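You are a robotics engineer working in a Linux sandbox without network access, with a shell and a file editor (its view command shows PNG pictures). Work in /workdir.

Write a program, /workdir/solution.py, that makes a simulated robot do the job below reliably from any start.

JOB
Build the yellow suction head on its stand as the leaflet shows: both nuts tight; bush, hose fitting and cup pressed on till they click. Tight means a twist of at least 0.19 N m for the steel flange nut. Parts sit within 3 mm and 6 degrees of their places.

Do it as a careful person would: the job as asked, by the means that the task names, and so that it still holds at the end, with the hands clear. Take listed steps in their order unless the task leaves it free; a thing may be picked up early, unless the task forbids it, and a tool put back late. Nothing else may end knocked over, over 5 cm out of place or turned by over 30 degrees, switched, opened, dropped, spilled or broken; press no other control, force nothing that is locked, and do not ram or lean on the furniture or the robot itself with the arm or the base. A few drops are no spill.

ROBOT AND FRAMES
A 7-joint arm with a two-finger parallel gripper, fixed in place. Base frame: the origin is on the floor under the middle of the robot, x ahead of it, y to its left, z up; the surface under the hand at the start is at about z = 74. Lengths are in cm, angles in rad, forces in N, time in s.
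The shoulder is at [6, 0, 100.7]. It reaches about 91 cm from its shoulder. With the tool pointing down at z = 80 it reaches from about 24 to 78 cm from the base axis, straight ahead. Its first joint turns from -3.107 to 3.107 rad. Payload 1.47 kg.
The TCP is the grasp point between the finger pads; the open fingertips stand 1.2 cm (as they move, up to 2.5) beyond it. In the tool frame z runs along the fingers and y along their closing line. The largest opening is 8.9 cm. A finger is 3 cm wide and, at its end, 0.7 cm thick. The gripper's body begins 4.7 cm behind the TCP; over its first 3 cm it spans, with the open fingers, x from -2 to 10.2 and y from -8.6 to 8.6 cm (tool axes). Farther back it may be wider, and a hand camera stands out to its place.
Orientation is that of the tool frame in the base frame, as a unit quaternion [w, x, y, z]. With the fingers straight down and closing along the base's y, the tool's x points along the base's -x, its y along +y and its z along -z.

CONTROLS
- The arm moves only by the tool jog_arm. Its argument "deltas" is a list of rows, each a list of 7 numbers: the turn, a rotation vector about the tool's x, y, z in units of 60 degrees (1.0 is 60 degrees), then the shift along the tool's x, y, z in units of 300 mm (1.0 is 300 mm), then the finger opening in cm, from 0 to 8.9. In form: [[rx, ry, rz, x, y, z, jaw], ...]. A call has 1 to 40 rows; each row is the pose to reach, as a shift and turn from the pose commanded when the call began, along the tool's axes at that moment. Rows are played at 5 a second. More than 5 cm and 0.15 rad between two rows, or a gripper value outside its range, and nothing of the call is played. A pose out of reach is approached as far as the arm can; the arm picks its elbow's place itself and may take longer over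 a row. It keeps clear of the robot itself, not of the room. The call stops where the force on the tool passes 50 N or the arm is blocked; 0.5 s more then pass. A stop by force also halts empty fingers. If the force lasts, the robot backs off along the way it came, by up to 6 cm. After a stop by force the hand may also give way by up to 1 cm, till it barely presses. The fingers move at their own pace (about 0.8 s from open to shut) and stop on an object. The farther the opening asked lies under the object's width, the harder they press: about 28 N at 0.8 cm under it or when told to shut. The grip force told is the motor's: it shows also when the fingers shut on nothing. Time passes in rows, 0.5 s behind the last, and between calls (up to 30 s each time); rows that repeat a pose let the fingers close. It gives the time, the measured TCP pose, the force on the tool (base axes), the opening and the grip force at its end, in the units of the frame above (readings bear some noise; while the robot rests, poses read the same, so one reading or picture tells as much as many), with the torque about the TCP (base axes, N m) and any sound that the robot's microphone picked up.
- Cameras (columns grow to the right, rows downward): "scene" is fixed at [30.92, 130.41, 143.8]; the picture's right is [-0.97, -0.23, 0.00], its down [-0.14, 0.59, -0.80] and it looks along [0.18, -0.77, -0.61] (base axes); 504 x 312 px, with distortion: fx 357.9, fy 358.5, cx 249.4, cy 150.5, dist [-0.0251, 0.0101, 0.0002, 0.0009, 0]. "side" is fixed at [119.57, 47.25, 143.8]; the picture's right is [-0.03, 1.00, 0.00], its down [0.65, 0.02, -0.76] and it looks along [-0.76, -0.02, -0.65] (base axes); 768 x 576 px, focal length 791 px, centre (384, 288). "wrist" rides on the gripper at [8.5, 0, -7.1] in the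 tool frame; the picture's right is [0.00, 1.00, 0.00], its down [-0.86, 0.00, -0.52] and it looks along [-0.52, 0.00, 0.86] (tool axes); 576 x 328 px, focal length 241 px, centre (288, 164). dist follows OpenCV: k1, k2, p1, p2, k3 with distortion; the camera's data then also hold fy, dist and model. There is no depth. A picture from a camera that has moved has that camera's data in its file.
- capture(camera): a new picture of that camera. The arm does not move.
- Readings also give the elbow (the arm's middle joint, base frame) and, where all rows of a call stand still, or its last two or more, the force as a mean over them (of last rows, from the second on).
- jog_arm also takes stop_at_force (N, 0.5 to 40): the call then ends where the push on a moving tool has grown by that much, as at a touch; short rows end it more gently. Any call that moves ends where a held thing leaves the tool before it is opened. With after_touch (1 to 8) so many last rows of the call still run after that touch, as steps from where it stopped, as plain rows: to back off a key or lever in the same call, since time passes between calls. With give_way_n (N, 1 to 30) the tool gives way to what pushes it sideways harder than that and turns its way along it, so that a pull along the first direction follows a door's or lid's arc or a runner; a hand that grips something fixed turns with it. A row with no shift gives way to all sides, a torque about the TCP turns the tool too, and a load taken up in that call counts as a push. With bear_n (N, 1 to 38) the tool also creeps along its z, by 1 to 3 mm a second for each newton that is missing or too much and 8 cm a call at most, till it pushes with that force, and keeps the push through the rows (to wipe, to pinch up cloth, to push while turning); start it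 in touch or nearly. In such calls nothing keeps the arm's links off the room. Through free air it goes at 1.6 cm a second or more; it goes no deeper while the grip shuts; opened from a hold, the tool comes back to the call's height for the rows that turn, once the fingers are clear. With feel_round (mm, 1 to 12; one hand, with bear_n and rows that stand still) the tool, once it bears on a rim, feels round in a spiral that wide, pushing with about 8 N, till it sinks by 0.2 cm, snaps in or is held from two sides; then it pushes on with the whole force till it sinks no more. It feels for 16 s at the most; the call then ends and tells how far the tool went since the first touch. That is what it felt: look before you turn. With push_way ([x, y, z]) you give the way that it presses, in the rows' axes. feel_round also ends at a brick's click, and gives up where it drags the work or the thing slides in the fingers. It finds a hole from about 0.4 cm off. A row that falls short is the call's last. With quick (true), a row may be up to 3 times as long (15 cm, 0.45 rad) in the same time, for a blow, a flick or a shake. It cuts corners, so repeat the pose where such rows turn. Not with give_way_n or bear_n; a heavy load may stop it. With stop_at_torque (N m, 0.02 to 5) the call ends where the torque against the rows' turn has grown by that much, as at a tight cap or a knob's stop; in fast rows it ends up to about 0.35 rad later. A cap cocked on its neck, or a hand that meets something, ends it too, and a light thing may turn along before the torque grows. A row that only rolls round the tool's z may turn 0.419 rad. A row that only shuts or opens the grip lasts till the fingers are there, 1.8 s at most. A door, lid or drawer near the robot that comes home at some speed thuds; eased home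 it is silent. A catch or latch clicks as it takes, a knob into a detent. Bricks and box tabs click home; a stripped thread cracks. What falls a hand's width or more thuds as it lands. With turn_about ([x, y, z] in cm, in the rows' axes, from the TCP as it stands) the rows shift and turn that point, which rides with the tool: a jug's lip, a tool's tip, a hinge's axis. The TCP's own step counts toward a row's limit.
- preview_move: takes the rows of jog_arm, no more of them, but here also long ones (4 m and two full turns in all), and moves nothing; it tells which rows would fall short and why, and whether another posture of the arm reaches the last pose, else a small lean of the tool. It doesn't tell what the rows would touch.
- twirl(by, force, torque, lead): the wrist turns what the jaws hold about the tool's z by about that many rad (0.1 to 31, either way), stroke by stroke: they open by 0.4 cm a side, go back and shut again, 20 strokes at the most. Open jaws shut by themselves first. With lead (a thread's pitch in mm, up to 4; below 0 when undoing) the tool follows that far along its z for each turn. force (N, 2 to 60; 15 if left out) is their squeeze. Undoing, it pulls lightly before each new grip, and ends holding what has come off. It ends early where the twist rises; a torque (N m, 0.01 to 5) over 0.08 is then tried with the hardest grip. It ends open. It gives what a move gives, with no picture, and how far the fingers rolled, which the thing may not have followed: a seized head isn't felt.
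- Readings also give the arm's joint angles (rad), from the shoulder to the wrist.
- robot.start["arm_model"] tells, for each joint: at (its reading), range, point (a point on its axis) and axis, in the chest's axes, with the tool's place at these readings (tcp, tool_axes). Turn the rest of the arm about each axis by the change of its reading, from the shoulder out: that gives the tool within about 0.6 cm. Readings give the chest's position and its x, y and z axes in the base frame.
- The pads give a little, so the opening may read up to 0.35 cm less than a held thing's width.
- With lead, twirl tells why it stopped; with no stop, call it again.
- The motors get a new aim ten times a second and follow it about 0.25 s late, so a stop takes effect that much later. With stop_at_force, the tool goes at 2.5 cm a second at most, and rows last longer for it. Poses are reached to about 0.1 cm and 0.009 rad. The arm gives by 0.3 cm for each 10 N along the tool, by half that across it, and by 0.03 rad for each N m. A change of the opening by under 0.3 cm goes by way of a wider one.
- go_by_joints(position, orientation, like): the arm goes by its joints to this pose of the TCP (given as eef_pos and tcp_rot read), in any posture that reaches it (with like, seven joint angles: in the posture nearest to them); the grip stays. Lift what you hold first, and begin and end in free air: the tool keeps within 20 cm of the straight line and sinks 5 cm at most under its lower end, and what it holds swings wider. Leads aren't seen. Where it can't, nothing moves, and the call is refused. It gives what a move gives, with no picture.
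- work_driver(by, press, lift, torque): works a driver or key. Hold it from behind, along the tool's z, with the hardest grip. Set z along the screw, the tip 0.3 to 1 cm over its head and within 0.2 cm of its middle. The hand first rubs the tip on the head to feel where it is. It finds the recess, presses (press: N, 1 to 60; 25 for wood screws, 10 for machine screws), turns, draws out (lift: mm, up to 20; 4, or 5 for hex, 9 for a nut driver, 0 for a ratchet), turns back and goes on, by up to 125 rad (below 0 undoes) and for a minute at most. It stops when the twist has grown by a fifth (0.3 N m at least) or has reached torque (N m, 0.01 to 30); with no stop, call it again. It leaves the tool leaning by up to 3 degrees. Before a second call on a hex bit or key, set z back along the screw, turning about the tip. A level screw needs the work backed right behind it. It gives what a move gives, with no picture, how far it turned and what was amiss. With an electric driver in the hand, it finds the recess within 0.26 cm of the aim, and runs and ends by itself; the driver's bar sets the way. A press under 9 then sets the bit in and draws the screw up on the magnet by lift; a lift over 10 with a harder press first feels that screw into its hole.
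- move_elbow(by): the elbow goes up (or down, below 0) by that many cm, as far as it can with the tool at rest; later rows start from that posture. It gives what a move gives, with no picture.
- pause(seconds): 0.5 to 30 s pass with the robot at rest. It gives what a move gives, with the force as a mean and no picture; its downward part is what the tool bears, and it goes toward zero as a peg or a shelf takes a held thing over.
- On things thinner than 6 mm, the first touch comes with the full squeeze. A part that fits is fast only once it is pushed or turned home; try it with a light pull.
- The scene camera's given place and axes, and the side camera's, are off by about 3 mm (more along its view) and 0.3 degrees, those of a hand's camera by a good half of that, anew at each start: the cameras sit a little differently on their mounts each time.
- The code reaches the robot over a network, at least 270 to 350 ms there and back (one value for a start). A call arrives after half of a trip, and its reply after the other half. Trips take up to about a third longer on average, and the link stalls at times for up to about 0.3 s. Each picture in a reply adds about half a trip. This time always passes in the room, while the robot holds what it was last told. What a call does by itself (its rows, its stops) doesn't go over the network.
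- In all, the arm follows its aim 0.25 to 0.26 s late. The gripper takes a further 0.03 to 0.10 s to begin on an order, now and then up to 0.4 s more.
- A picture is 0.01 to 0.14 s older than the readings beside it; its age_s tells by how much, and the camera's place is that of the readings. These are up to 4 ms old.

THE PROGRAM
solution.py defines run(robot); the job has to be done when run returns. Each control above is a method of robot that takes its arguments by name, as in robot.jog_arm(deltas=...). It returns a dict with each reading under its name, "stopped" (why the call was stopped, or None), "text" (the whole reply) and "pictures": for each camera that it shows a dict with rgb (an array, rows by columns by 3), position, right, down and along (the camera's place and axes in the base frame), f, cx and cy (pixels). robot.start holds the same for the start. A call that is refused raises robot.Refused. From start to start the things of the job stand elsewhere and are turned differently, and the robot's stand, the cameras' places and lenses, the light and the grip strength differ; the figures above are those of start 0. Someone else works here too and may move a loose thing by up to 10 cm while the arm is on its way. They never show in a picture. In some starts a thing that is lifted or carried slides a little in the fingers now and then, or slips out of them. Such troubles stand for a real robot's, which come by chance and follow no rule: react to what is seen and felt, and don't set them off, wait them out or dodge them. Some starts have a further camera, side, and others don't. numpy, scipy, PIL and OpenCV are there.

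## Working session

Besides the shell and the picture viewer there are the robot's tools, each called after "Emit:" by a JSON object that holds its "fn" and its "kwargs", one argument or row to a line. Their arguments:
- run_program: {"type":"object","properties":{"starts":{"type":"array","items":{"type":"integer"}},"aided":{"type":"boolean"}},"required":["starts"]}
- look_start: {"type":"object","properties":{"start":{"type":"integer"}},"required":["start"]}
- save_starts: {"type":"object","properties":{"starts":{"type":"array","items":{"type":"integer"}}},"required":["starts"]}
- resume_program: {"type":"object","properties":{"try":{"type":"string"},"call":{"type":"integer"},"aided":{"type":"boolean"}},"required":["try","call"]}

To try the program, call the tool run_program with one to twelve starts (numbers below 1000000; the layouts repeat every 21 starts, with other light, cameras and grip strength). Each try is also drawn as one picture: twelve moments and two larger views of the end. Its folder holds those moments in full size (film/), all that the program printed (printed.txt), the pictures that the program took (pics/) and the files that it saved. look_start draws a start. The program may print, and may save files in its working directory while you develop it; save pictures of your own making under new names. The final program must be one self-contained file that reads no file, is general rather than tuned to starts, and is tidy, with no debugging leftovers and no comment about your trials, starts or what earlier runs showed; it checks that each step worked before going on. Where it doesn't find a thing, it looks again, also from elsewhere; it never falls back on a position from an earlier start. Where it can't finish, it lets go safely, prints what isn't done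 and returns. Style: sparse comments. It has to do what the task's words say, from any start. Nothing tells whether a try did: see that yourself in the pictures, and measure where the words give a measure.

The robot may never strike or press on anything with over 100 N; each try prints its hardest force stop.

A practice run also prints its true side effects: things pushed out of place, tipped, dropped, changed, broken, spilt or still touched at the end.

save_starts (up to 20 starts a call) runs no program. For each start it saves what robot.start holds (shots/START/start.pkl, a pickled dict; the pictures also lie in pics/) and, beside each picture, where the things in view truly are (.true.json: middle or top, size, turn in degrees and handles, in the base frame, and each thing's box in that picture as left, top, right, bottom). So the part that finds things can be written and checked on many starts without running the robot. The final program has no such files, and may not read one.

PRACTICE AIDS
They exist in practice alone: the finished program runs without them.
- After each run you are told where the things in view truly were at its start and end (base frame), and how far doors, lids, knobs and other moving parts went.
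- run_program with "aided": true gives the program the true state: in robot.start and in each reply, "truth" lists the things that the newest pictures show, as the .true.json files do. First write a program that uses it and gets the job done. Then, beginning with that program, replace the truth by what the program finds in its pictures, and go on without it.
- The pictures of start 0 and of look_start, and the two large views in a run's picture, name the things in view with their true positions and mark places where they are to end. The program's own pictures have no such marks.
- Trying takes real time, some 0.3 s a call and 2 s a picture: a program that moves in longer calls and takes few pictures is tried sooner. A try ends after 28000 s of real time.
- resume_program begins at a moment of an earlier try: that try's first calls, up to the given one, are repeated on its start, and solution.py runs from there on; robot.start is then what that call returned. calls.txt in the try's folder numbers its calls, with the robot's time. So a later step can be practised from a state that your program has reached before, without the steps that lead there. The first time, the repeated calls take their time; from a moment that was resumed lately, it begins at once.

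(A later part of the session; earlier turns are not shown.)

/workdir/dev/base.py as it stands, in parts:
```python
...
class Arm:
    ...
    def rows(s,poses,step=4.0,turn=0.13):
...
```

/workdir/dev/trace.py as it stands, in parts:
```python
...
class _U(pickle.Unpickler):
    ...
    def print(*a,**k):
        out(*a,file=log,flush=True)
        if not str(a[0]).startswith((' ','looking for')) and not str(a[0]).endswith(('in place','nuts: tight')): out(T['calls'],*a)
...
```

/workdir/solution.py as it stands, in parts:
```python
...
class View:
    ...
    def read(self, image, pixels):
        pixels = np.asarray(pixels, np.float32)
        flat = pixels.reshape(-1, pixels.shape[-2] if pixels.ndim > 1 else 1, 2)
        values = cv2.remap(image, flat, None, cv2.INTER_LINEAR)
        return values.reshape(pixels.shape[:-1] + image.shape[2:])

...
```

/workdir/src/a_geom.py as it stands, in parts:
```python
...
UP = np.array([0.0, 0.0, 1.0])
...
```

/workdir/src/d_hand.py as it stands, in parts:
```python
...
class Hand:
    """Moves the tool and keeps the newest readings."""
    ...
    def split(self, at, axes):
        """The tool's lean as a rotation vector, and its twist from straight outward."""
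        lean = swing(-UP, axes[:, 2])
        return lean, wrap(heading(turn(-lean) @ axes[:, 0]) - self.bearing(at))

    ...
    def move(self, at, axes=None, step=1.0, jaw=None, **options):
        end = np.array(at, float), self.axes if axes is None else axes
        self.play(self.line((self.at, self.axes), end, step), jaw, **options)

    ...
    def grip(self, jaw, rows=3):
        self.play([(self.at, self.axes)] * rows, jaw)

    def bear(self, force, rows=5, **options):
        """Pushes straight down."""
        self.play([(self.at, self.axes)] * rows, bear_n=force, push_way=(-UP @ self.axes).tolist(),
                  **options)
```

Emit:
{"fn": "run_program", "kwargs": {
  "starts": [414,416,417,418,419,420,421,422,423,424,425,426]
}}

```text
start 414: the program ran to its end; ended at 1523 s after 529 calls; force stops 0; side effects: none; picture: runs/062_start414/film.png
truly, at the start (base frame, cm): flange disc middle [54.1, -2.5, 75.2], turned -35.0 degrees; suction arm middle [32.4, 25.8, 76.1], turned 45.0 degrees; cup stem middle [61.7, 10.2, 76.9], turned 163.0 degrees; steel flange nut middle [31.2, 15.4, 75.5], turned -131.0 degrees; steel flange nut middle [60.0, 17.7, 74.7], turned 46.0 degrees; guide bush middle [46.8, 2.3, 75.8], turned -45.0 degrees; hose fitting middle [55.4, 19.8, 75.4], turned -137.0 degrees; suction cup middle [42.6, 6.5, 75.9], turned -45.0 degrees; riser block middle [61.0, -10.2, 75.4], turned -43.0 degrees; suction head board middle [45.2, 13.5, 75.5], turned -45.0 degrees; flange stand middle [45.9, 15.9, 78.7], turned -45.0 degrees
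truly, at the end (base frame, cm): flange disc middle [42.8, 19.0, 80.2], turned -45.0 degrees; suction arm middle [46.1, 15.7, 81.1], turned -45.0 degrees; cup stem middle [50.9, 10.8, 82.7], turned 165.0 degrees; steel flange nut middle [41.0, 17.3, 82.3], turned 173.0 degrees; steel flange nut middle [44.5, 20.8, 82.3], turned 24.0 degrees; guide bush middle [50.9, 10.8, 81.7], turned -90.0 degrees; hose fitting middle [47.6, 14.2, 82.1], turned -130.0 degrees; suction cup middle [50.9, 10.8, 85.2], turned -18.0 degrees; flange stand middle [45.9, 15.8, 78.7], turned -45.0 degrees; suction head board middle [45.3, 13.4, 75.5], turned -45.0 degrees; grey spacer middle [67.4, 22.7, 74.8], turned -45.0 degrees; riser block middle [61.0, -10.2, 75.4], turned -43.0 degrees; metal card middle [72.6, 22.0, 74.3], turned -45.0 degrees; metal card middle [72.7, 22.0, 74.2], turned -45.0 degrees; metal card middle [72.7, 21.9, 74.0], turned -45.0 degrees; grey spacer middle [71.6, 26.9, 74.8], turned -45.0 degrees
flange disc: in place
suction arm: in place
flange nut: in place
flange nut: in place
both nuts: tight
hose fitting: in place
guide bush: in place
cup stem: in place
suction cup: in place

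start 416: the program ran to its end; ended at 1525 s after 519 calls; force stops 0; side effects: none; picture: runs/062_start416/film.png
truly, at the start (base frame, cm): flange disc middle [52.9, 24.3, 75.2], turned -43.0 degrees; suction arm middle [32.4, 54.1, 76.1], turned 45.0 degrees; cup stem middle [65.0, 34.7, 76.9], turned -76.0 degrees; steel flange nut middle [33.3, 43.6, 75.5], turned -101.0 degrees; steel flange nut middle [40.1, 36.5, 75.5], turned -108.0 degrees; guide bush middle [54.5, 51.2, 75.0], turned -130.0 degrees; hose fitting middle [65.5, 39.7, 75.4], turned 18.0 degrees; suction cup middle [60.8, 47.8, 75.1], turned 104.0 degrees; flange stand middle [45.9, 44.2, 78.7], turned -45.0 degrees; suction head board middle [45.2, 41.7, 75.5], turned -45.0 degrees; suction head leaflet middle [17.6, 72.7, 85.1], turned -43.0 degrees
truly, at the end (base frame, cm): flange disc middle [42.6, 47.4, 80.2], turned -46.0 degrees; suction arm middle [45.9, 44.0, 81.1], turned -46.0 degrees; cup stem middle [50.6, 39.1, 82.7], turned -47.0 degrees; steel flange nut middle [40.8, 45.6, 82.3], turned -95.0 degrees; steel flange nut middle [44.4, 49.1, 82.3], turned -134.0 degrees; guide bush middle [50.6, 39.1, 81.7], turned 133.0 degrees; hose fitting middle [47.4, 42.5, 82.1], turned 104.0 degrees; suction cup middle [50.6, 39.1, 85.2], turned 113.0 degrees; flange stand middle [45.8, 44.1, 78.7], turned -46.0 degrees; suction head board middle [45.2, 41.7, 75.5], turned -45.0 degrees; grey spacer middle [67.4, 51.0, 74.8], turned -45.0 degrees; riser block middle [60.9, 18.1, 75.4], turned -43.0 degrees; metal card middle [72.6, 50.2, 74.3], turned -45.0 degrees; metal card middle [72.7, 50.3, 74.2], turned -45.0 degrees; metal card middle [72.7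, 50.2, 74.1], turned -46.0 degrees; metal card middle [72.7, 50.1, 74.0], turned -45.0 degrees
flange disc: in place
suction arm: in place
flange nut: in place
flange nut: in place
both nuts: tight
hose fitting: in place
guide bush: in place
cup stem: in place
suction cup: in place

start 417: the program ran to its end; ended at 1562 s after 565 calls; force stops 0; side effects: none; picture: runs/062_start417/film.png
truly, at the start (base frame, cm): flange disc middle [48.8, 21.1, 75.2], turned -98.0 degrees; suction arm middle [28.9, 50.6, 76.1], turned 45.0 degrees; cup stem middle [57.1, 43.1, 76.1], turned -162.0 degrees; steel flange nut middle [32.0, 40.2, 75.5], turned 56.0 degrees; steel flange nut middle [44.6, 51.0, 75.1], turned -49.0 degrees; guide bush middle [64.2, 34.5, 75.0], turned -171.0 degrees; hose fitting middle [56.7, 24.2, 76.2], turned 160.0 degrees; suction cup middle [55.9, 30.5, 75.9], turned 78.0 degrees; flange stand middle [42.3, 40.7, 78.7], turned -45.0 degrees; suction head board middle [41.7, 38.2, 75.5], turned -45.0 degrees; suction head leaflet middle [14.6, 70.5, 85.1], turned -45.0 degrees
truly, at the end (base frame, cm): flange disc middle [39.4, 43.7, 80.2], turned -45.0 degrees; suction arm middle [42.6, 40.3, 81.1], turned -46.0 degrees; cup stem middle [47.4, 35.5, 82.7], turned -165.0 degrees; steel flange nut middle [37.5, 42.0, 82.3], turned 55.0 degrees; steel flange nut middle [41.1, 45.5, 82.3], turned -25.0 degrees; guide bush middle [47.4, 35.5, 81.7], turned 99.0 degrees; hose fitting middle [44.1, 38.8, 82.1], turned 155.0 degrees; suction cup middle [47.4, 35.5, 85.2], turned 155.0 degrees; flange stand middle [42.4, 40.5, 78.7], turned -45.0 degrees; suction head board middle [41.8, 38.1, 75.5], turned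 -45.0 degrees; grey spacer middle [63.9, 47.5, 74.8], turned -45.0 degrees; riser block middle [57.4, 14.6, 75.4], turned -43.0 degrees; metal card middle [69.1, 46.7, 74.3], turned -45.0 degrees; metal card middle [69.1, 46.7, 74.2], turned -45.0 degrees; metal card middle [69.1, 46.7, 74.1], turned -46.0 degrees; metal card middle [69.1, 46.6, 74.0], turned -45.0 degrees
flange disc: in place
suction arm: in place
flange nut: in place
flange nut: in place
both nuts: tight
hose fitting: in place
guide bush: in place
cup stem: in place
suction cup: in place

start 418: the program ran to its end; ended at 1791 s after 625 calls; force stops 0; side effects: none; picture: runs/062_start418/film.png
truly, at the start (base frame, cm): flange disc middle [50.6, 22.3, 75.2], turned -35.0 degrees; suction arm middle [28.9, 50.6, 76.1], turned 45.0 degrees; cup stem middle [59.8, 34.1, 76.9], turned 132.0 degrees; steel flange nut middle [27.1, 37.7, 75.1], turned 174.0 degrees; steel flange nut middle [34.8, 35.5, 75.5], turned -45.0 degrees; guide bush middle [43.3, 27.0, 75.8], turned -45.0 degrees; hose fitting middle [49.7, 43.9, 76.2], turned -37.0 degrees; suction cup middle [57.7, 42.0, 75.1], turned 5.0 degrees; suction head leaflet middle [12.1, 66.7, 85.1], turned -45.0 degrees
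truly, at the end (base frame, cm): flange disc middle [39.2, 44.0, 80.2], turned -45.0 degrees; suction arm middle [42.5, 40.6, 81.1], turned -46.0 degrees; cup stem middle [47.2, 35.7, 82.7], turned 135.0 degrees; steel flange nut middle [41.0, 45.7, 82.3], turned 98.0 degrees; steel flange nut middle [37.4, 42.2, 82.3], turned -35.0 degrees; guide bush middle [47.2, 35.7, 81.7], turned -118.0 degrees; hose fitting middle [43.9, 39.1, 82.1], turned -34.0 degrees; suction cup middle [47.2, 35.7, 85.2], turned 8.0 degrees; flange stand middle [42.3, 40.8, 78.7], turned -46.0 degrees; suction head board middle [41.7, 38.3, 75.5], turned -45.0 degrees; grey spacer middle [63.9, 47.5, 74.8], turned -45.0 degrees; riser block middle [57.4, 14.6, 75.4], turned -43.0 degrees; metal card middle [69.1, 46.7, 74.3], turned -45.0 degrees; grey spacer middle [68.1, 51.6, 74.8], turned -45.0 degrees
flange disc: in place
suction arm: in place
flange nut: in place
flange nut: in place
both nuts: tight
hose fitting: in place
guide bush: in place
cup stem: in place
suction cup: in place

start 419: the program ran to its end; ended at 2225 s after 805 calls; force stops 1, the hardest at 50 N; side effects: head stand on the floor; head bush on the floor; head fitting on the floor; head stem on the floor; picture: runs/062_start419/film.png
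truly, at the start (base frame, cm): flange disc middle [43.5, 36.4, 75.2], turned -35.0 degrees; suction arm middle [21.8, 64.7, 76.1], turned 45.0 degrees; cup stem middle [37.7, 69.5, 76.1], turned -130.0 degrees; steel flange nut middle [34.3, 41.6, 75.5], turned 59.0 degrees; steel flange nut middle [55.7, 44.7, 75.5], turned -28.0 degrees; guide bush middle [49.5, 57.8, 75.0], turned -9.0 degrees; hose fitting middle [50.5, 38.6, 76.2], turned 135.0 degrees; suction cup middle [39.1, 64.1, 75.1], turned 115.0 degrees; riser block middle [50.3, 28.7, 75.4], turned -43.0 degrees; jig plate middle [65.3, 22.8, 77.1], turned -45.0 degrees; card jig board middle [65.0, 21.9, 75.1], turned -45.0 degrees
truly, at the end (base frame, cm): flange disc middle [-120.4, 51.2, 5.2], turned -145.0 degrees; suction arm middle [-124.6, 42.4, 6.2], turned -169.0 degrees; cup stem middle [145.3, 100.9, 0.8], turned 90.0 degrees; steel flange nut middle [-119.8, 44.4, 7.5], turned 145.0 degrees; steel flange nut middle [-119.0, 49.3, 7.5], turned 147.0 degrees; guide bush middle [83.3, 86.8, 1.1], turned 166.0 degrees; hose fitting middle [-14.7, 35.9, 0.8], turned 76.0 degrees; suction cup middle [38.9, 45.7, 75.0], turned -77.0 degrees; suction head board middle [33.9, 61.5, 76.7], turned -42.0 degrees; riser block middle [50.3, 28.7, 75.4], turned -43.0 degrees; metal card middle [61.2, 60.3, 74.3], turned -48.0 degrees; grey spacer middle [59.7, 65.4, 74.8], turned -29.0 degrees; metal card middle [62.0, 61.1, 74.2], turned -46.0 degrees; metal card middle [62.1, 60.7, 74.0], turned -45.0 degrees; grey spacer middle [65.2, 70.2, 74.8], turned -14.0 degrees; jig plate middle [65.3, 22.8, 77.1], turned -45.0 degrees
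the flange disc isn't where it was
looking for the flange disc
flange disc: in place
suction arm: in place
flange nut: in place
flange nut: in place
both nuts: tight
hose fitting: in place
guide bush: in place
cup stem: in place
the suction cup isn't on its seat
looking for the suction cup
the suction cup has left the fingers
looking for the suction cup
the suction cup has left the fingers
looking for the suction cup
the suction cup has left the fingers
looking for the suction cup
the grip on the suction cup failed
the grip on the suction cup failed
the fingers met something beside the suction cup
the suction cup has left the fingers
gave up on the suction cup; not done: suction cup

start 420: the program ran to its end; ended at 1662 s after 558 calls; force stops 0; side effects: none; picture: runs/062_start420/film.png
truly, at the start (base frame, cm): flange disc middle [57.6, 22.3, 75.2], turned -35.0 degrees; suction arm middle [36.0, 50.6, 76.1], turned 45.0 degrees; cup stem middle [67.0, 30.9, 76.9], turned 95.0 degrees; steel flange nut middle [41.6, 36.6, 75.5], turned 57.0 degrees; steel flange nut middle [59.3, 43.7, 75.1], turned 134.0 degrees; guide bush middle [47.6, 27.0, 75.8], turned 26.0 degrees; hose fitting middle [65.6, 39.9, 75.4], turned -94.0 degrees; suction cup middle [72.2, 36.0, 75.1], turned -57.0 degrees; riser block middle [64.5, 14.6, 75.4], turned -43.0 degrees; suction head board middle [48.8, 38.2, 75.5], turned -45.0 degrees
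truly, at the end (base frame, cm): flange disc middle [46.3, 43.8, 80.2], turned -44.0 degrees; suction arm middle [49.6, 40.4, 81.1], turned -45.0 degrees; cup stem middle [54.3, 35.6, 82.7], turned 95.0 degrees; steel flange nut middle [44.5, 42.0, 82.3], turned 48.0 degrees; steel flange nut middle [48.0, 45.5, 82.3], turned -108.0 degrees; guide bush middle [54.4, 35.6, 81.7], turned -58.0 degrees; hose fitting middle [51.1, 38.9, 82.1], turned 81.0 degrees; suction cup middle [54.3, 35.6, 85.2], turned -62.0 degrees; flange stand middle [49.5, 40.6, 78.7], turned -45.0 degrees; suction head board middle [48.8, 38.1, 75.5], turned -45.0 degrees; grey spacer middle [71.0, 47.5, 74.8], turned -45.0 degrees; riser block middle [64.5, 14.6, 75.4], turned -43.0 degrees; metal card middle [76.2, 46.7, 74.3], turned -45.0 degrees; grey spacer middle [75.1, 51.7, 74.8], turned -45.0 degrees
looking for the flange disc
flange disc: in place
suction arm: in place
flange nut: in place
flange nut: in place
both nuts: tight
the hose fitting has left the fingers
looking for the hose fitting
hose fitting: in place
guide bush: in place
cup stem: in place
suction cup: in place

start 421: the program ran to its end; ended at 1511 s after 506 calls; force stops 0; side effects: none; picture: runs/062_start421/film.png
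truly, at the start (base frame, cm): flange disc middle [57.6, 22.3, 75.2], turned -35.0 degrees; suction arm middle [36.0, 50.6, 76.1], turned 45.0 degrees; cup stem middle [65.1, 31.4, 76.9], turned -96.0 degrees; steel flange nut middle [47.3, 31.2, 75.5], turned -4.0 degrees; steel flange nut middle [60.0, 44.1, 74.7], turned 116.0 degrees; guide bush middle [73.6, 34.5, 75.0], turned -81.0 degrees; hose fitting middle [62.1, 35.2, 76.2], turned -9.0 degrees; suction cup middle [54.1, 53.7, 75.1], turned -2.0 degrees; flange stand middle [49.4, 40.7, 78.7], turned -45.0 degrees; suction head board middle [48.8, 38.2, 75.5], turned -45.0 degrees; suction head leaflet middle [19.3, 66.4, 85.1], turned -44.0 degrees
truly, at the end (base frame, cm): flange disc middle [46.3, 43.9, 80.2], turned -45.0 degrees; suction arm middle [49.6, 40.5, 81.1], turned -45.0 degrees; cup stem middle [54.4, 35.6, 82.7], turned -91.0 degrees; steel flange nut middle [44.4, 42.0, 82.3], turned -29.0 degrees; steel flange nut middle [48.0, 45.6, 82.3], turned 92.0 degrees; guide bush middle [54.4, 35.6, 81.7], turned 13.0 degrees; hose fitting middle [51.1, 39.0, 82.1], turned -9.0 degrees; suction cup middle [54.4, 35.6, 85.2], turned -17.0 degrees; flange stand middle [49.4, 40.6, 78.7], turned -45.0 degrees; suction head board middle [48.8, 38.2, 75.5], turned -45.0 degrees; grey spacer middle [71.0, 47.5, 74.8], turned -45.0 degrees; riser block middle [64.5, 14.6, 75.4], turned -43.0 degrees; metal card middle [76.2, 46.7, 74.3], turned -45.0 degrees; grey spacer middle [75.1, 51.7, 74.8], turned -45.0 degrees
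flange disc: in place
suction arm: in place
flange nut: in place
flange nut: in place
both nuts: tight
the hose fitting has left the fingers
looking for the hose fitting
hose fitting: in place
guide bush: in place
cup stem: in place
suction cup: in place

start 422: the program ran to its end; ended at 1290 s after 413 calls; force stops 0; side effects: none; picture: runs/062_start422/film.png
truly, at the start (base frame, cm): flange disc middle [50.5, 29.4, 75.2], turned -35.0 degrees; suction arm middle [28.9, 57.6, 76.1], turned 45.0 degrees; cup stem middle [62.3, 40.9, 76.1], turned 20.0 degrees; steel flange nut middle [45.0, 55.7, 75.5], turned -43.0 degrees; steel flange nut middle [52.6, 54.1, 74.7], turned 7.0 degrees; guide bush middle [42.4, 31.7, 75.8], turned -128.0 degrees; hose fitting middle [52.0, 40.0, 76.2], turned -104.0 degrees; suction cup middle [34.9, 40.6, 75.9], turned -79.0 degrees; riser block middle [57.4, 21.7, 75.4], turned -43.0 degrees
truly, at the end (base frame, cm): flange disc middle [39.1, 50.9, 80.2], turned -45.0 degrees; suction arm middle [42.4, 47.6, 81.1], turned -45.0 degrees; cup stem middle [47.2, 42.8, 82.7], turned 16.0 degrees; steel flange nut middle [40.9, 52.7, 82.3], turned -36.0 degrees; steel flange nut middle [37.3, 49.1, 82.3], turned -15.0 degrees; guide bush middle [47.2, 42.7, 81.7], turned -25.0 degrees; hose fitting middle [43.9, 46.1, 82.1], turned -26.0 degrees; suction cup middle [47.2, 42.8, 85.2], turned -94.0 degrees; flange stand middle [42.3, 47.7, 78.7], turned -45.0 degrees; suction head board middle [41.7, 45.3, 75.5], turned -45.0 degrees; grey spacer middle [63.9, 54.6, 74.8], turned -45.0 degrees; riser block middle [57.4, 21.7, 75.4], turned -43.0 degrees; metal card middle [69.1, 53.8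, 74.3], turned -45.0 degrees; metal card middle [69.1, 53.8, 74.2], turned -45.0 degrees; metal card middle [69.1, 53.7, 74.0], turned -45.0 degrees; grey spacer middle [68.1, 58.7, 74.8], turned -45.0 degrees
flange disc: in place
suction arm: in place
flange nut: in place
flange nut: in place
both nuts: tight
hose fitting: in place
guide bush: in place
cup stem: in place
suction cup: in place

start 423: the program ran to its end; ended at 1315 s after 439 calls; force stops 0; side effects: none; picture: runs/062_start423/film.png
truly, at the start (base frame, cm): flange disc middle [50.6, 36.4, 75.2], turned -35.0 degrees; suction arm middle [28.9, 64.7, 76.1], turned 45.0 degrees; cup stem middle [65.0, 49.9, 76.1], turned -99.0 degrees; steel flange nut middle [30.5, 53.9, 75.5], turned -45.0 degrees; steel flange nut middle [59.1, 46.8, 75.5], turned -44.0 degrees; guide bush middle [40.9, 40.2, 75.8], turned -45.0 degrees; hose fitting middle [57.2, 50.7, 76.2], turned 47.0 degrees; suction cup middle [39.0, 45.4, 75.9], turned -45.0 degrees; flange stand middle [42.4, 54.8, 78.7], turned -45.0 degrees; suction head board middle [41.7, 52.3, 75.5], turned -45.0 degrees; riser block middle [57.4, 28.7, 75.4], turned -43.0 degrees
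truly, at the end (base frame, cm): flange disc middle [39.3, 57.9, 80.2], turned -45.0 degrees; suction arm middle [42.7, 54.5, 81.1], turned -45.0 degrees; cup stem middle [47.5, 49.7, 82.7], turned -103.0 degrees; steel flange nut middle [37.5, 56.1, 82.3], turned -50.0 degrees; steel flange nut middle [41.0, 59.6, 82.3], turned -82.0 degrees; guide bush middle [47.4, 49.7, 81.7], turned 27.0 degrees; hose fitting middle [44.1, 53.1, 82.1], turned 122.0 degrees; suction cup middle [47.5, 49.7, 85.2], turned -86.0 degrees; flange stand middle [42.5, 54.7, 78.7], turned -45.0 degrees; suction head board middle [41.8, 52.2, 75.5], turned -45.0 degrees; grey spacer middle [63.9, 61.6, 74.8], turned -45.0 degrees; riser block middle [57.4, 28.7, 75.4], turned -43.0 degrees; metal card middle [69.1, 60.8, 74.3], turned -45.0 degrees; metal card middle [69.2, 60.8, 74.2], turned -45.0 degrees; metal card middle [69.2, 60.7, 74.0], turned -45.0 degrees; grey spacer middle [68.1, 65.8, 74.8], turned -45.0 degrees
flange disc: in place
suction arm: in place
flange nut: in place
flange nut: in place
both nuts: tight
hose fitting: in place
guide bush: in place
cup stem: in place
suction cup: in place

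start 424: the program ran to its end; ended at 1349 s after 470 calls; force stops 0; side effects: none; picture: runs/062_start424/film.png
truly, at the start (base frame, cm): flange disc middle [43.5, 29.4, 75.2], turned -35.0 degrees; suction arm middle [21.8, 57.6, 76.1], turned 45.0 degrees; cup stem middle [53.2, 45.6, 74.8], turned -5.0 degrees; steel flange nut middle [40.2, 59.9, 74.7], turned -27.0 degrees; steel flange nut middle [27.7, 42.6, 75.5], turned -45.0 degrees; guide bush middle [36.2, 34.1, 75.8], turned -45.0 degrees; hose fitting middle [42.3, 53.9, 75.4], turned -177.0 degrees; suction cup middle [31.9, 38.3, 75.9], turned -45.0 degrees; suction head leaflet middle [5.0, 73.7, 85.1], turned -45.0 degrees
truly, at the end (base frame, cm): flange disc middle [32.0, 51.0, 80.2], turned -45.0 degrees; suction arm middle [35.3, 47.7, 81.1], turned -46.0 degrees; cup stem middle [40.0, 42.8, 82.7], turned 14.0 degrees; steel flange nut middle [33.8, 52.8, 82.3], turned -48.0 degrees; steel flange nut middle [30.2, 49.3, 82.3], turned -26.0 degrees; guide bush middle [40.0, 42.8, 81.7], turned 47.0 degrees; hose fitting middle [36.7, 46.2, 82.1], turned -172.0 degrees; suction cup middle [40.0, 42.8, 85.2], turned -91.0 degrees; flange stand middle [35.2, 47.8, 78.7], turned -45.0 degrees; suction head board middle [34.6, 45.3, 75.5], turned -45.0 degrees; grey spacer middle [56.8, 54.5, 74.8], turned -45.0 degrees; riser block middle [50.3, 21.7, 75.4], turned -43.0 degrees; metal card middle [62.0, 53.8, 74.3], turned -45.0 degrees; grey spacer middle [61.0, 58.7, 74.8], turned -45.0 degrees
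flange disc: in place
suction arm: in place
flange nut: in place
flange nut: in place
both nuts: tight
hose fitting: in place
guide bush: in place
cup stem: in place
suction cup: in place

start 425: the program ran to its end; ended at 1458 s after 506 calls; force stops 0; side effects: none; picture: runs/062_start425/film.png
truly, at the start (base frame, cm): flange disc middle [54.1, 18.8, 75.2], turned -35.0 degrees; suction arm middle [32.4, 47.0, 76.1], turned 45.0 degrees; cup stem middle [53.3, 27.2, 76.9], turned -127.0 degrees; steel flange nut middle [30.3, 35.6, 75.5], turned -28.0 degrees; steel flange nut middle [45.9, 23.6, 75.5], turned -60.0 degrees; guide bush middle [42.2, 27.8, 75.8], turned -175.0 degrees; hose fitting middle [51.3, 44.0, 75.4], turned -115.0 degrees; suction cup middle [64.8, 28.5, 75.9], turned -14.0 degrees; riser block middle [60.9, 11.1, 75.4], turned -43.0 degrees; suction head board middle [45.2, 34.7, 75.5], turned -45.0 degrees; flange stand middle [45.9, 37.1, 78.7], turned -45.0 degrees
truly, at the end (base frame, cm): flange disc middle [42.6, 40.4, 80.2], turned -46.0 degrees; suction arm middle [46.0, 37.0, 81.1], turned -46.0 degrees; cup stem middle [50.7, 32.1, 82.7], turned 166.0 degrees; steel flange nut middle [44.5, 42.1, 82.3], turned -67.0 degrees; steel flange nut middle [40.9, 38.6, 82.3], turned -60.0 degrees; guide bush middle [50.7, 32.1, 81.7], turned 114.0 degrees; hose fitting middle [47.5, 35.5, 82.1], turned -112.0 degrees; suction cup middle [50.7, 32.1, 85.2], turned -16.0 degrees; flange stand middle [45.9, 37.1, 78.7], turned -46.0 degrees; suction head board middle [45.2, 34.7, 75.5], turned -45.0 degrees; grey spacer middle [67.4, 43.9, 74.8], turned -45.0 degrees; riser block middle [60.9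, 11.1, 75.4], turned -43.0 degrees; metal card middle [72.6, 43.2, 74.3], turned -45.0 degrees; grey spacer middle [71.6, 48.1, 74.8], turned -45.0 degrees
flange disc: in place
suction arm: in place
flange nut: in place
flange nut: in place
both nuts: tight
hose fitting: in place
guide bush: in place
cup stem: in place
suction cup: in place

start 426: the program ran to its end; ended at 1655 s after 564 calls; force stops 0; side effects: none; picture: runs/062_start426/film.png
truly, at the start (base frame, cm): flange disc middle [47.0, 25.8, 75.2], turned -35.0 degrees; suction arm middle [25.4, 54.1, 76.1], turned 45.0 degrees; cup stem middle [56.8, 37.1, 76.9], turned 121.0 degrees; steel flange nut middle [46.2, 50.5, 75.1], turned 138.0 degrees; steel flange nut middle [53.8, 46.6, 74.7], turned -177.0 degrees; guide bush middle [37.3, 33.7, 75.8], turned 120.0 degrees; hose fitting middle [40.9, 52.4, 76.2], turned -54.0 degrees; suction cup middle [51.7, 31.6, 75.9], turned -28.0 degrees; riser block middle [53.9, 18.1, 75.4], turned -43.0 degrees
truly, at the end (base frame, cm): flange disc middle [35.7, 47.5, 80.2], turned -45.0 degrees; suction arm middle [39.0, 44.1, 81.1], turned -46.0 degrees; cup stem middle [43.7, 39.2, 82.7], turned 135.0 degrees; steel flange nut middle [37.5, 49.2, 82.3], turned 80.0 degrees; steel flange nut middle [33.9, 45.7, 82.3], turned -143.0 degrees; guide bush middle [43.7, 39.2, 81.7], turned -143.0 degrees; hose fitting middle [40.4, 42.6, 82.1], turned -49.0 degrees; suction cup middle [43.7, 39.2, 85.2], turned -63.0 degrees; flange stand middle [38.9, 44.2, 78.7], turned -45.0 degrees; suction head board middle [38.2, 41.8, 75.5], turned -45.0 degrees; grey spacer middle [60.4, 51.0, 74.8], turned -45.0 degrees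; riser block middle [53.9, 18.1, 75.4], turned -43.0 degrees; metal card middle [65.5, 50.2, 74.3], turned -45.0 degrees; metal card middle [65.6, 50.2, 74.2], turned -45.0 degrees; metal card middle [65.6, 50.2, 74.1], turned -46.0 degrees; metal card middle [65.6, 50.1, 74.0], turned -45.0 degrees
flange disc: in place
suction arm: in place
flange nut: in place
the flange nut has left the fingers
looking for the flange nut
flange nut: in place
both nuts: tight
hose fitting: in place
guide bush: in place
cup stem: in place
suction cup: in place
```

```bash
cd /workdir; ls runs/062_start419 runs/062_start419/film; ls runs/062_start419/pics | wc -l; ls runs/062_start419/pics | tail -3; grep -v "jog_arm\|capture" runs/062_start419/calls.txt | tail -22; head -3 runs/062_start419/calls.txt
```

```text
runs/062_start419:
calls.txt
film
film.png
pics
printed.txt
solution.py

runs/062_start419/film:
00_0s.png
01_44s.png
02_117s.png
03_177s.png
04_297s.png
05_422s.png
06_626s.png
07_962s.png
08_1330s.png
09_1642s.png
10_1924s.png
11_2225s.png
454
848_wrist.png
850_wrist.json
850_wrist.png
38 117.2 s move_elbow
174 518.7 s twirl
180 592.6 s twirl
186 621.6 s twirl
234 789.9 s twirl
237 859.9 s twirl
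243 889.2 s twirl
271 962.3 s pause
292 1016.2 s pause
323 1098.8 s pause
396 1267.1 s move_elbow
452 1383.7 s move_elbow
749 2086.1 s move_elbow
1 0.9 s jog_arm
2 3.0 s jog_arm
3 8.2 s jog_arm
```

View /workdir/runs/062_start419/film.png

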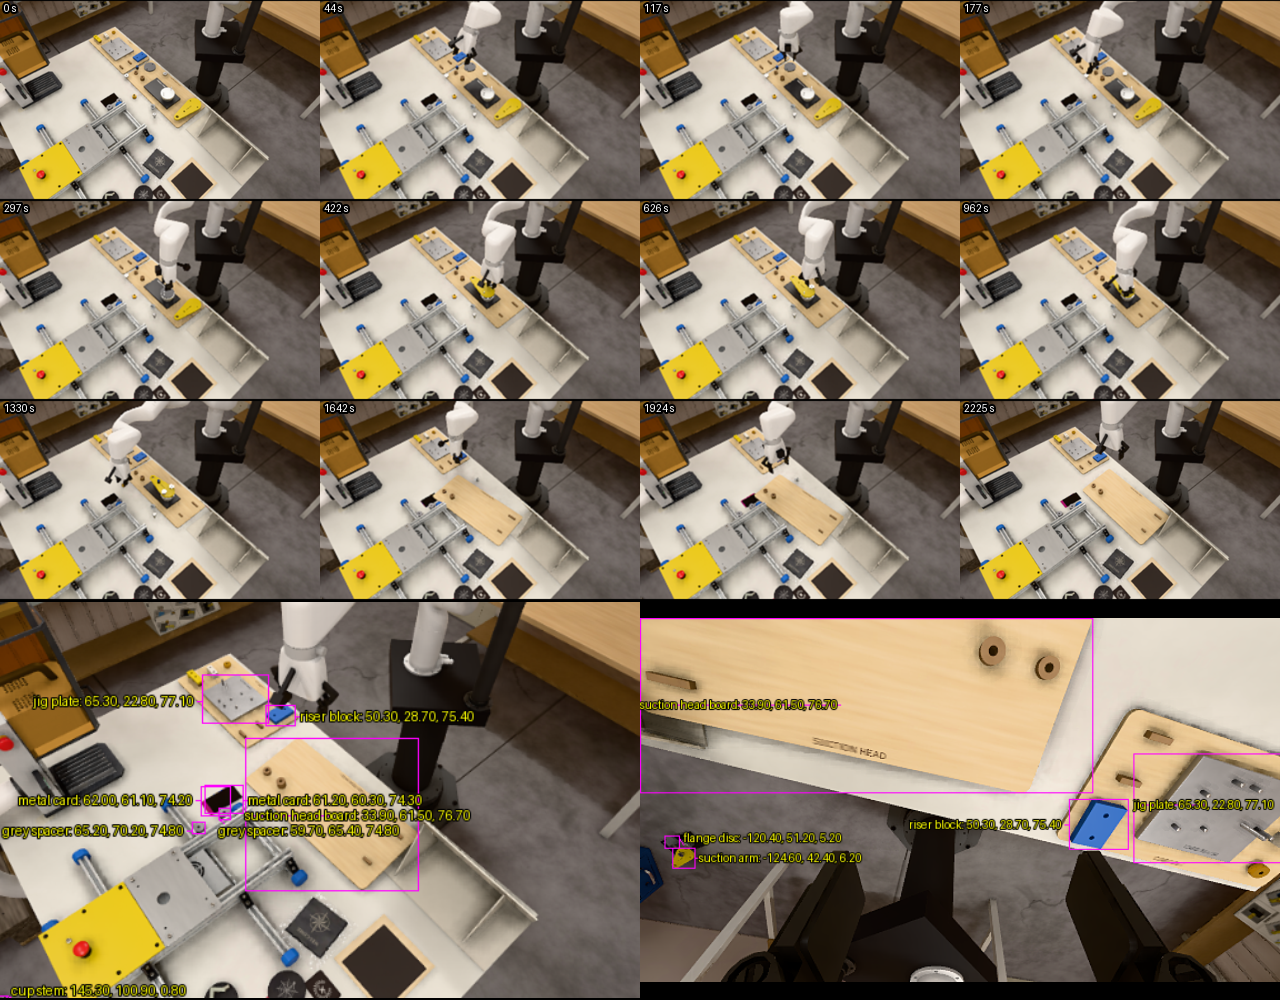

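```bash
cd /workdir; awk '$2>1395 && $2<1600' runs/062_start419/calls.txt | awk '{printf "%s:%s%s ",$1,$2,($4=="capture"?"C":"")}'; echo; ls runs/062_start419/pics/*.png | sed 's/.*\///; s/_wrist.png//' | awk '$1>480 && $1<600' | tr '\n' ' '; cat runs/062_start419/pics/850_wrist.json | head -c 600
```

```text
455:1395.2 456:1396.3 457:1397.3 458:1398.4 459:1399.5 460:1401.8 461:1403.8 462:1405.9 463:1410.8 464:1411.1C 465:1412.9 466:1414.0 467:1415.0 468:1416.1 469:1417.2 470:1419.0 471:1423.5 472:1425.4 473:1427.7 474:1429.6 475:1430.0C 476:1435.2 477:1435.6C 478:1440.1 479:1440.4C 480:1443.8 481:1444.1C 482:1449.6 483:1449.9C 484:1457.4 485:1457.8C 486:1466.3 487:1466.7C 488:1469.8 489:1470.9 490:1472.0 491:1473.0 492:1474.1 493:1476.4 494:1478.7 495:1482.3 496:1482.7C 497:1486.0 498:1487.0 499:1488.1 500:1489.2 501:1490.3 502:1491.5 503:1492.6 504:1499.0 505:1500.9 506:1503.2 507:1507.1 508:1507.4C 509:1512.7 510:1513.1C 511:1517.5 512:1517.9C 513:1521.7 514:1522.0C 515:1527.7 516:1528.0C 517:1535.7 518:1536.1C 519:1543.6 520:1543.9C 521:1547.0 522:1548.1 523:1549.1 524:1551.4 525:1553.5 526:1556.7 527:1557.1C 528:1559.1 529:1560.2 530:1561.3 531:1562.3 532:1563.4 533:1565.6 534:1571.2 535:1573.2 536:1575.1 537:1577.4 538:1580.9 539:1581.3C 540:1586.5 541:1586.9C 542:1591.4 543:1591.8C 544:1597.7 545:1599.9 
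481 493 495 497 500 511 522 524 526 528 530 532 534 544 556 558 560 562 564 566 568 576 588 590 592 595 597 599 {"position": [60.21, 59.4, 88.91], "right": [0.424, -0.9013, 0.0897], "down": [-0.8502, -0.3619, 0.3824], "along": [-0.3121, -0.2384, -0.9196], "f": 241.1, "cx": 288.0, "cy": 164.0, "age_s": 0.048}
```

```bash
cd /workdir; cat > /tmp/m.py <<'EOF'
import cv2,glob,sys,numpy as np
run,a,b=sys.argv[1],int(sys.argv[2]),int(sys.argv[3])
fs=sorted(glob.glob(f'runs/{run}/pics/*_wrist.png')); caps=[l.split() for l in open(f'runs/{run}/calls.txt') if 'capture' in l]
fs=fs[len(fs)-len(caps):]; ims=[]
for f,c in zip(fs,caps):
    if a<=int(c[0])<=b:
        im=cv2.resize(cv2.imread(f),None,fx=.62,fy=.62,interpolation=cv2.INTER_AREA); cv2.putText(im,f"c{c[0]} {f.split('/')[-1][:3]}",(4,16),0,.55,(0,0,255),2); ims.append(im)
while len(ims)%4: ims.append(ims[0]*0)
cv2.imwrite('/tmp/a.png',np.vstack([np.hstack(ims[i:i+4]) for i in range(0,len(ims),4)]))
EOF
python3 /tmp/m.py 062_start419 496 560
```

```text
(no output)
```

View /tmp/a.png

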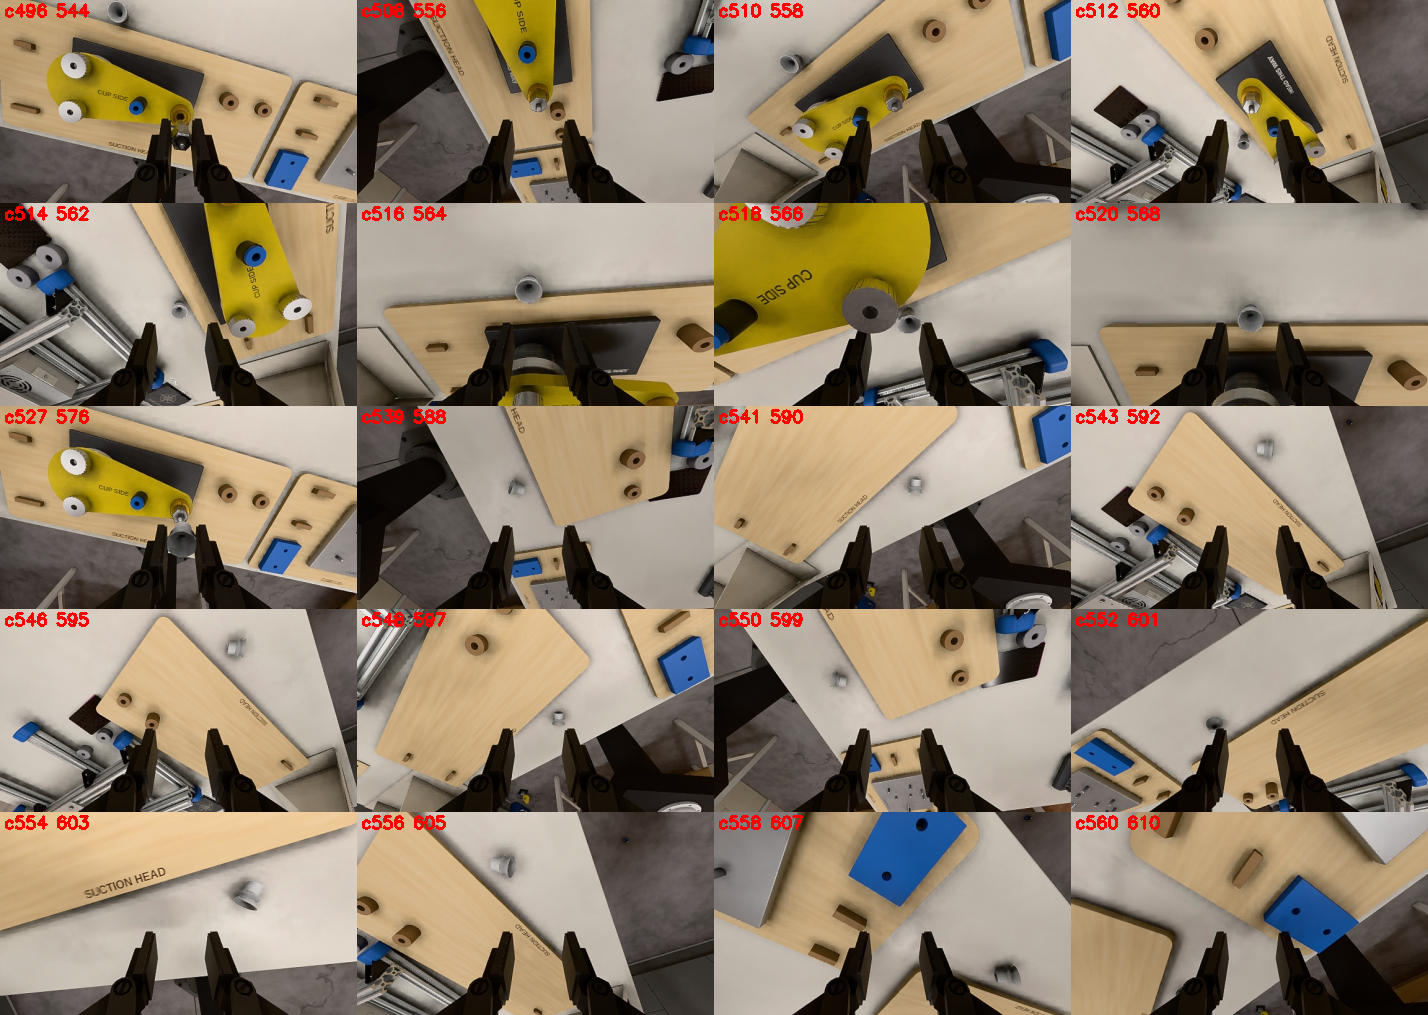

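```bash
cd /workdir; cat src/a_geom.py src/b_view.py src/c_find.py src/d_hand.py > solution.py; cat >> solution.py <<'EOF'
class Spy:
    def __init__(s,r): s.r=r; s.start=r.start
    def __getattr__(s,n):
        def f(**k):
            r=getattr(s.r,n)(**k)
            if n!='capture': print(' | '.join(l[:150] for l in r['text'].split('\n') if not l.startswith(('joint','elbow','chest','tcp','truth'))))
            return r
        return f
def show(robot):
    print([(x['name'][-5:],x['centre'],x['tilt']) for x in robot.capture(camera='wrist')['truth'] if x['name'][-3:] in ('cup','tem','and','ush')])
def run(robot):
    print(robot.start['text'][:330].replace('\n',' | ')); robot=Spy(robot); h=Hand(robot); h.jaw=h.width-1.3; show(robot)
    h.bear(6,4,feel_round=4); show(robot)
    h.move(h.at-0.6*UP,step=0.1,stop_at_force=5); show(robot)
    h.grip(4,4); show(robot)
EOF
```

```text
(no output)
```

Emit:
{"fn": "resume_program", "kwargs": {
  "try": "062_start419",
  "call": 533,
  "aided": true
}}

```text
start 419: the program ran to its end; ended at 1578 s after 7 calls; force stops 0; side effects: none; picture: runs/063_start419/film.png
truly, at the start (base frame, cm): flange disc middle [43.5, 36.4, 75.2], turned -35.0 degrees; suction arm middle [21.8, 64.7, 76.1], turned 45.0 degrees; cup stem middle [37.7, 69.5, 76.1], turned -130.0 degrees; steel flange nut middle [34.3, 41.6, 75.5], turned 59.0 degrees; steel flange nut middle [55.7, 44.7, 75.5], turned -28.0 degrees; guide bush middle [49.5, 57.8, 75.0], turned -9.0 degrees; hose fitting middle [50.5, 38.6, 76.2], turned 135.0 degrees; suction cup middle [39.1, 64.1, 75.1], turned 115.0 degrees; riser block middle [50.3, 28.7, 75.4], turned -43.0 degrees; jig plate middle [65.3, 22.8, 77.1], turned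 -45.0 degrees; card jig board middle [65.0, 21.9, 75.1], turned -45.0 degrees
truly, at the end (base frame, cm): flange disc middle [32.2, 57.8, 80.2], turned -45.0 degrees; suction arm middle [35.5, 54.5, 81.1], turned -45.0 degrees; cup stem middle [40.3, 49.7, 82.7], turned -129.0 degrees; steel flange nut middle [33.9, 59.6, 82.3], turned 34.0 degrees; steel flange nut middle [30.4, 56.1, 82.3], turned -32.0 degrees; guide bush middle [40.3, 49.7, 81.7], turned -18.0 degrees; hose fitting middle [37.0, 53.1, 82.1], turned 122.0 degrees; suction cup middle [40.3, 49.7, 85.2], turned 133.0 degrees; flange stand middle [35.3, 54.7, 78.7], turned -45.0 degrees; suction head board middle [34.7, 52.3, 75.5], turned -45.0 degrees; grey spacer middle [56.8, 61.6, 74.8], turned -45.0 degrees; riser block middle [50.3, 28.7, 75.4], turned -43.0 degrees; metal card middle [62.0, 60.8, 74.3], turned -45.0 degrees; metal card middle [62.1, 60.7, 74.0], turned -45.0 degrees; grey spacer middle [61.0, 65.8, 74.8], turned -45.0 degrees; jig plate middle [65.3, 22.8, 77.1], turned -45.0 degrees
t: 1565.6 | eef_pos: [40.31, 49.54, 88.63] | tcp_rot: [-0.038, 0.864, 0.501, 0.031] | force: [0.7, 0.1, 0.4] | torque: [0.01, 0.02, 0.01] | width: 2.39 | grasp_force: 27.4 | joint angles: [0.798, 0.461, 0.182, 1.693, -0.049, 0.908, -0.065] | elbow: [17.86, 13.29, 124.65] | joints allow a turn about the tool's z of: [3.316, -3.491] | chest position:
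[(' stem', [40.3, 49.7, 82.7], 0), (' bush', [40.3, 49.7, 81.7], 0), ('n cup', [40.4, 49.8, 86.0], 3), ('stand', [35.3, 54.7, 78.7], 0)]
t: 1572.7 | eef_pos: [40.1, 49.37, 87.83] | force: [0.7, 0.7, 0.9] | mean force: [-0.45, 0.37, 5.09] | torque: [0.08, 0.01, 0.03] | width: 2.39 | grasp_force: 28.0 | the tool went since the first touch: [-0.19, -0.2, -0.77] | heard: snap | stopped in row 4: it sank and bears again, or is held from two sides; the commanded pose is now the measured one
[(' stem', [40.3, 49.7, 82.8], 1), (' bush', [40.3, 49.7, 81.7], 0), ('n cup', [40.2, 49.7, 85.2], 1), ('stand', [35.3, 54.7, 78.7], 0)]
t: 1575.0 | eef_pos: [40.11, 49.4, 87.84] | force: [0.3, 1.0, 1.0] | torque: [0.05, 0.03, -0.02] | width: 2.39 | grasp_force: 27.6 | stopped in row 5: the force on the tool changed by as much as was asked; the commanded pose now lies on the row's line, as far along as the tool got
[(' stem', [40.3, 49.7, 82.8], 1), (' bush', [40.3, 49.7, 81.7], 0), ('n cup', [40.2, 49.7, 85.2], 1), ('stand', [35.3, 54.7, 78.7], 0)]
t: 1577.4 | eef_pos: [40.11, 49.41, 87.84] | force: [-0.2, 0.3, 0.6] | mean force: [-0.1, -0.14, -0.11] | torque: [-0.01, 0.01, 0.02] | width: 3.94 | grasp_force: 0.0
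[(' stem', [40.3, 49.7, 82.7], 0), (' bush', [40.3, 49.7, 81.7], 0), ('n cup', [40.3, 49.7, 85.2], 0), ('stand', [35.3, 54.7, 78.7], 0)]
```

```bash
cd /workdir; cp dev/final_062.py solution.py; cat > /tmp/s.py <<'EOF'
import glob,re,numpy as np
n=0;rows=[]
for f in sorted(glob.glob('runs/0[2-6]*/log.txt')):
    L=open(f).read().split('\n'); idx=[i for i,l in enumerate(L) if 'fit_held' in l and '< cup' in l]
    if not idx or f.startswith('runs/030'): continue
    out=[]
    for l in L[idx[-1]+1:]:
        if 'on_seat' in l: break
        m=re.search(r"jog_a \{(.*?)\} at\[(.*?)\] F\[(.*?)\]",l)
        if m:
            w=re.search(r'went: \[(.*?)\]',l); F=np.array(m[3].split(),float)
            out.append(('feel' if 'feel' in m[1] else 'low')+(' %.2f/%.2f'%(np.hypot(*eval(w[1])[:2]),eval(w[1])[2]) if w else '')+(' SNAP' if 'snap' in l else '')+(' F%.0f'%np.linalg.norm(F) if np.linalg.norm(F)>7.5 else ''))
    rows.append(', '.join(out))
from collections import Counter
print(len(rows)); print(Counter(re.sub(r' [-0-9./]+','',r) for r in rows).most_common()); print([re.findall(r'feel ([-0-9./]+)',r)[0] for r in rows if 'feel ' in r])
EOF
python3 /tmp/s.py
```

```text
54
[('low SNAP', 26), ('low, feel SNAP', 20), ('low SNAP, feel SNAP', 3), ('low, low, low, low, low', 1), ('low, low, low, low', 1), ('low, low', 1), ('low SNAP, low', 1), ('low, feel SNAP, low', 1)]
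['0.04/-0.07', '0.05/-0.06', '0.10/-0.05', '0.14/-0.03', '0.08/-0.66', '0.03/-0.07', '0.07/-0.66', '0.05/-0.05', '0.01/-0.62', '0.07/-0.70', '0.04/-0.02', '0.05/-0.05', '0.05/-0.70', '0.07/-0.06', '0.07/-0.06', '0.07/-0.65', '0.09/-0.78', '0.01/-0.07', '0.01/-0.07', '0.09/-0.65', '0.12/-0.69', '0.02/-0.06', '0.11/-0.75', '0.16/-0.76']
```

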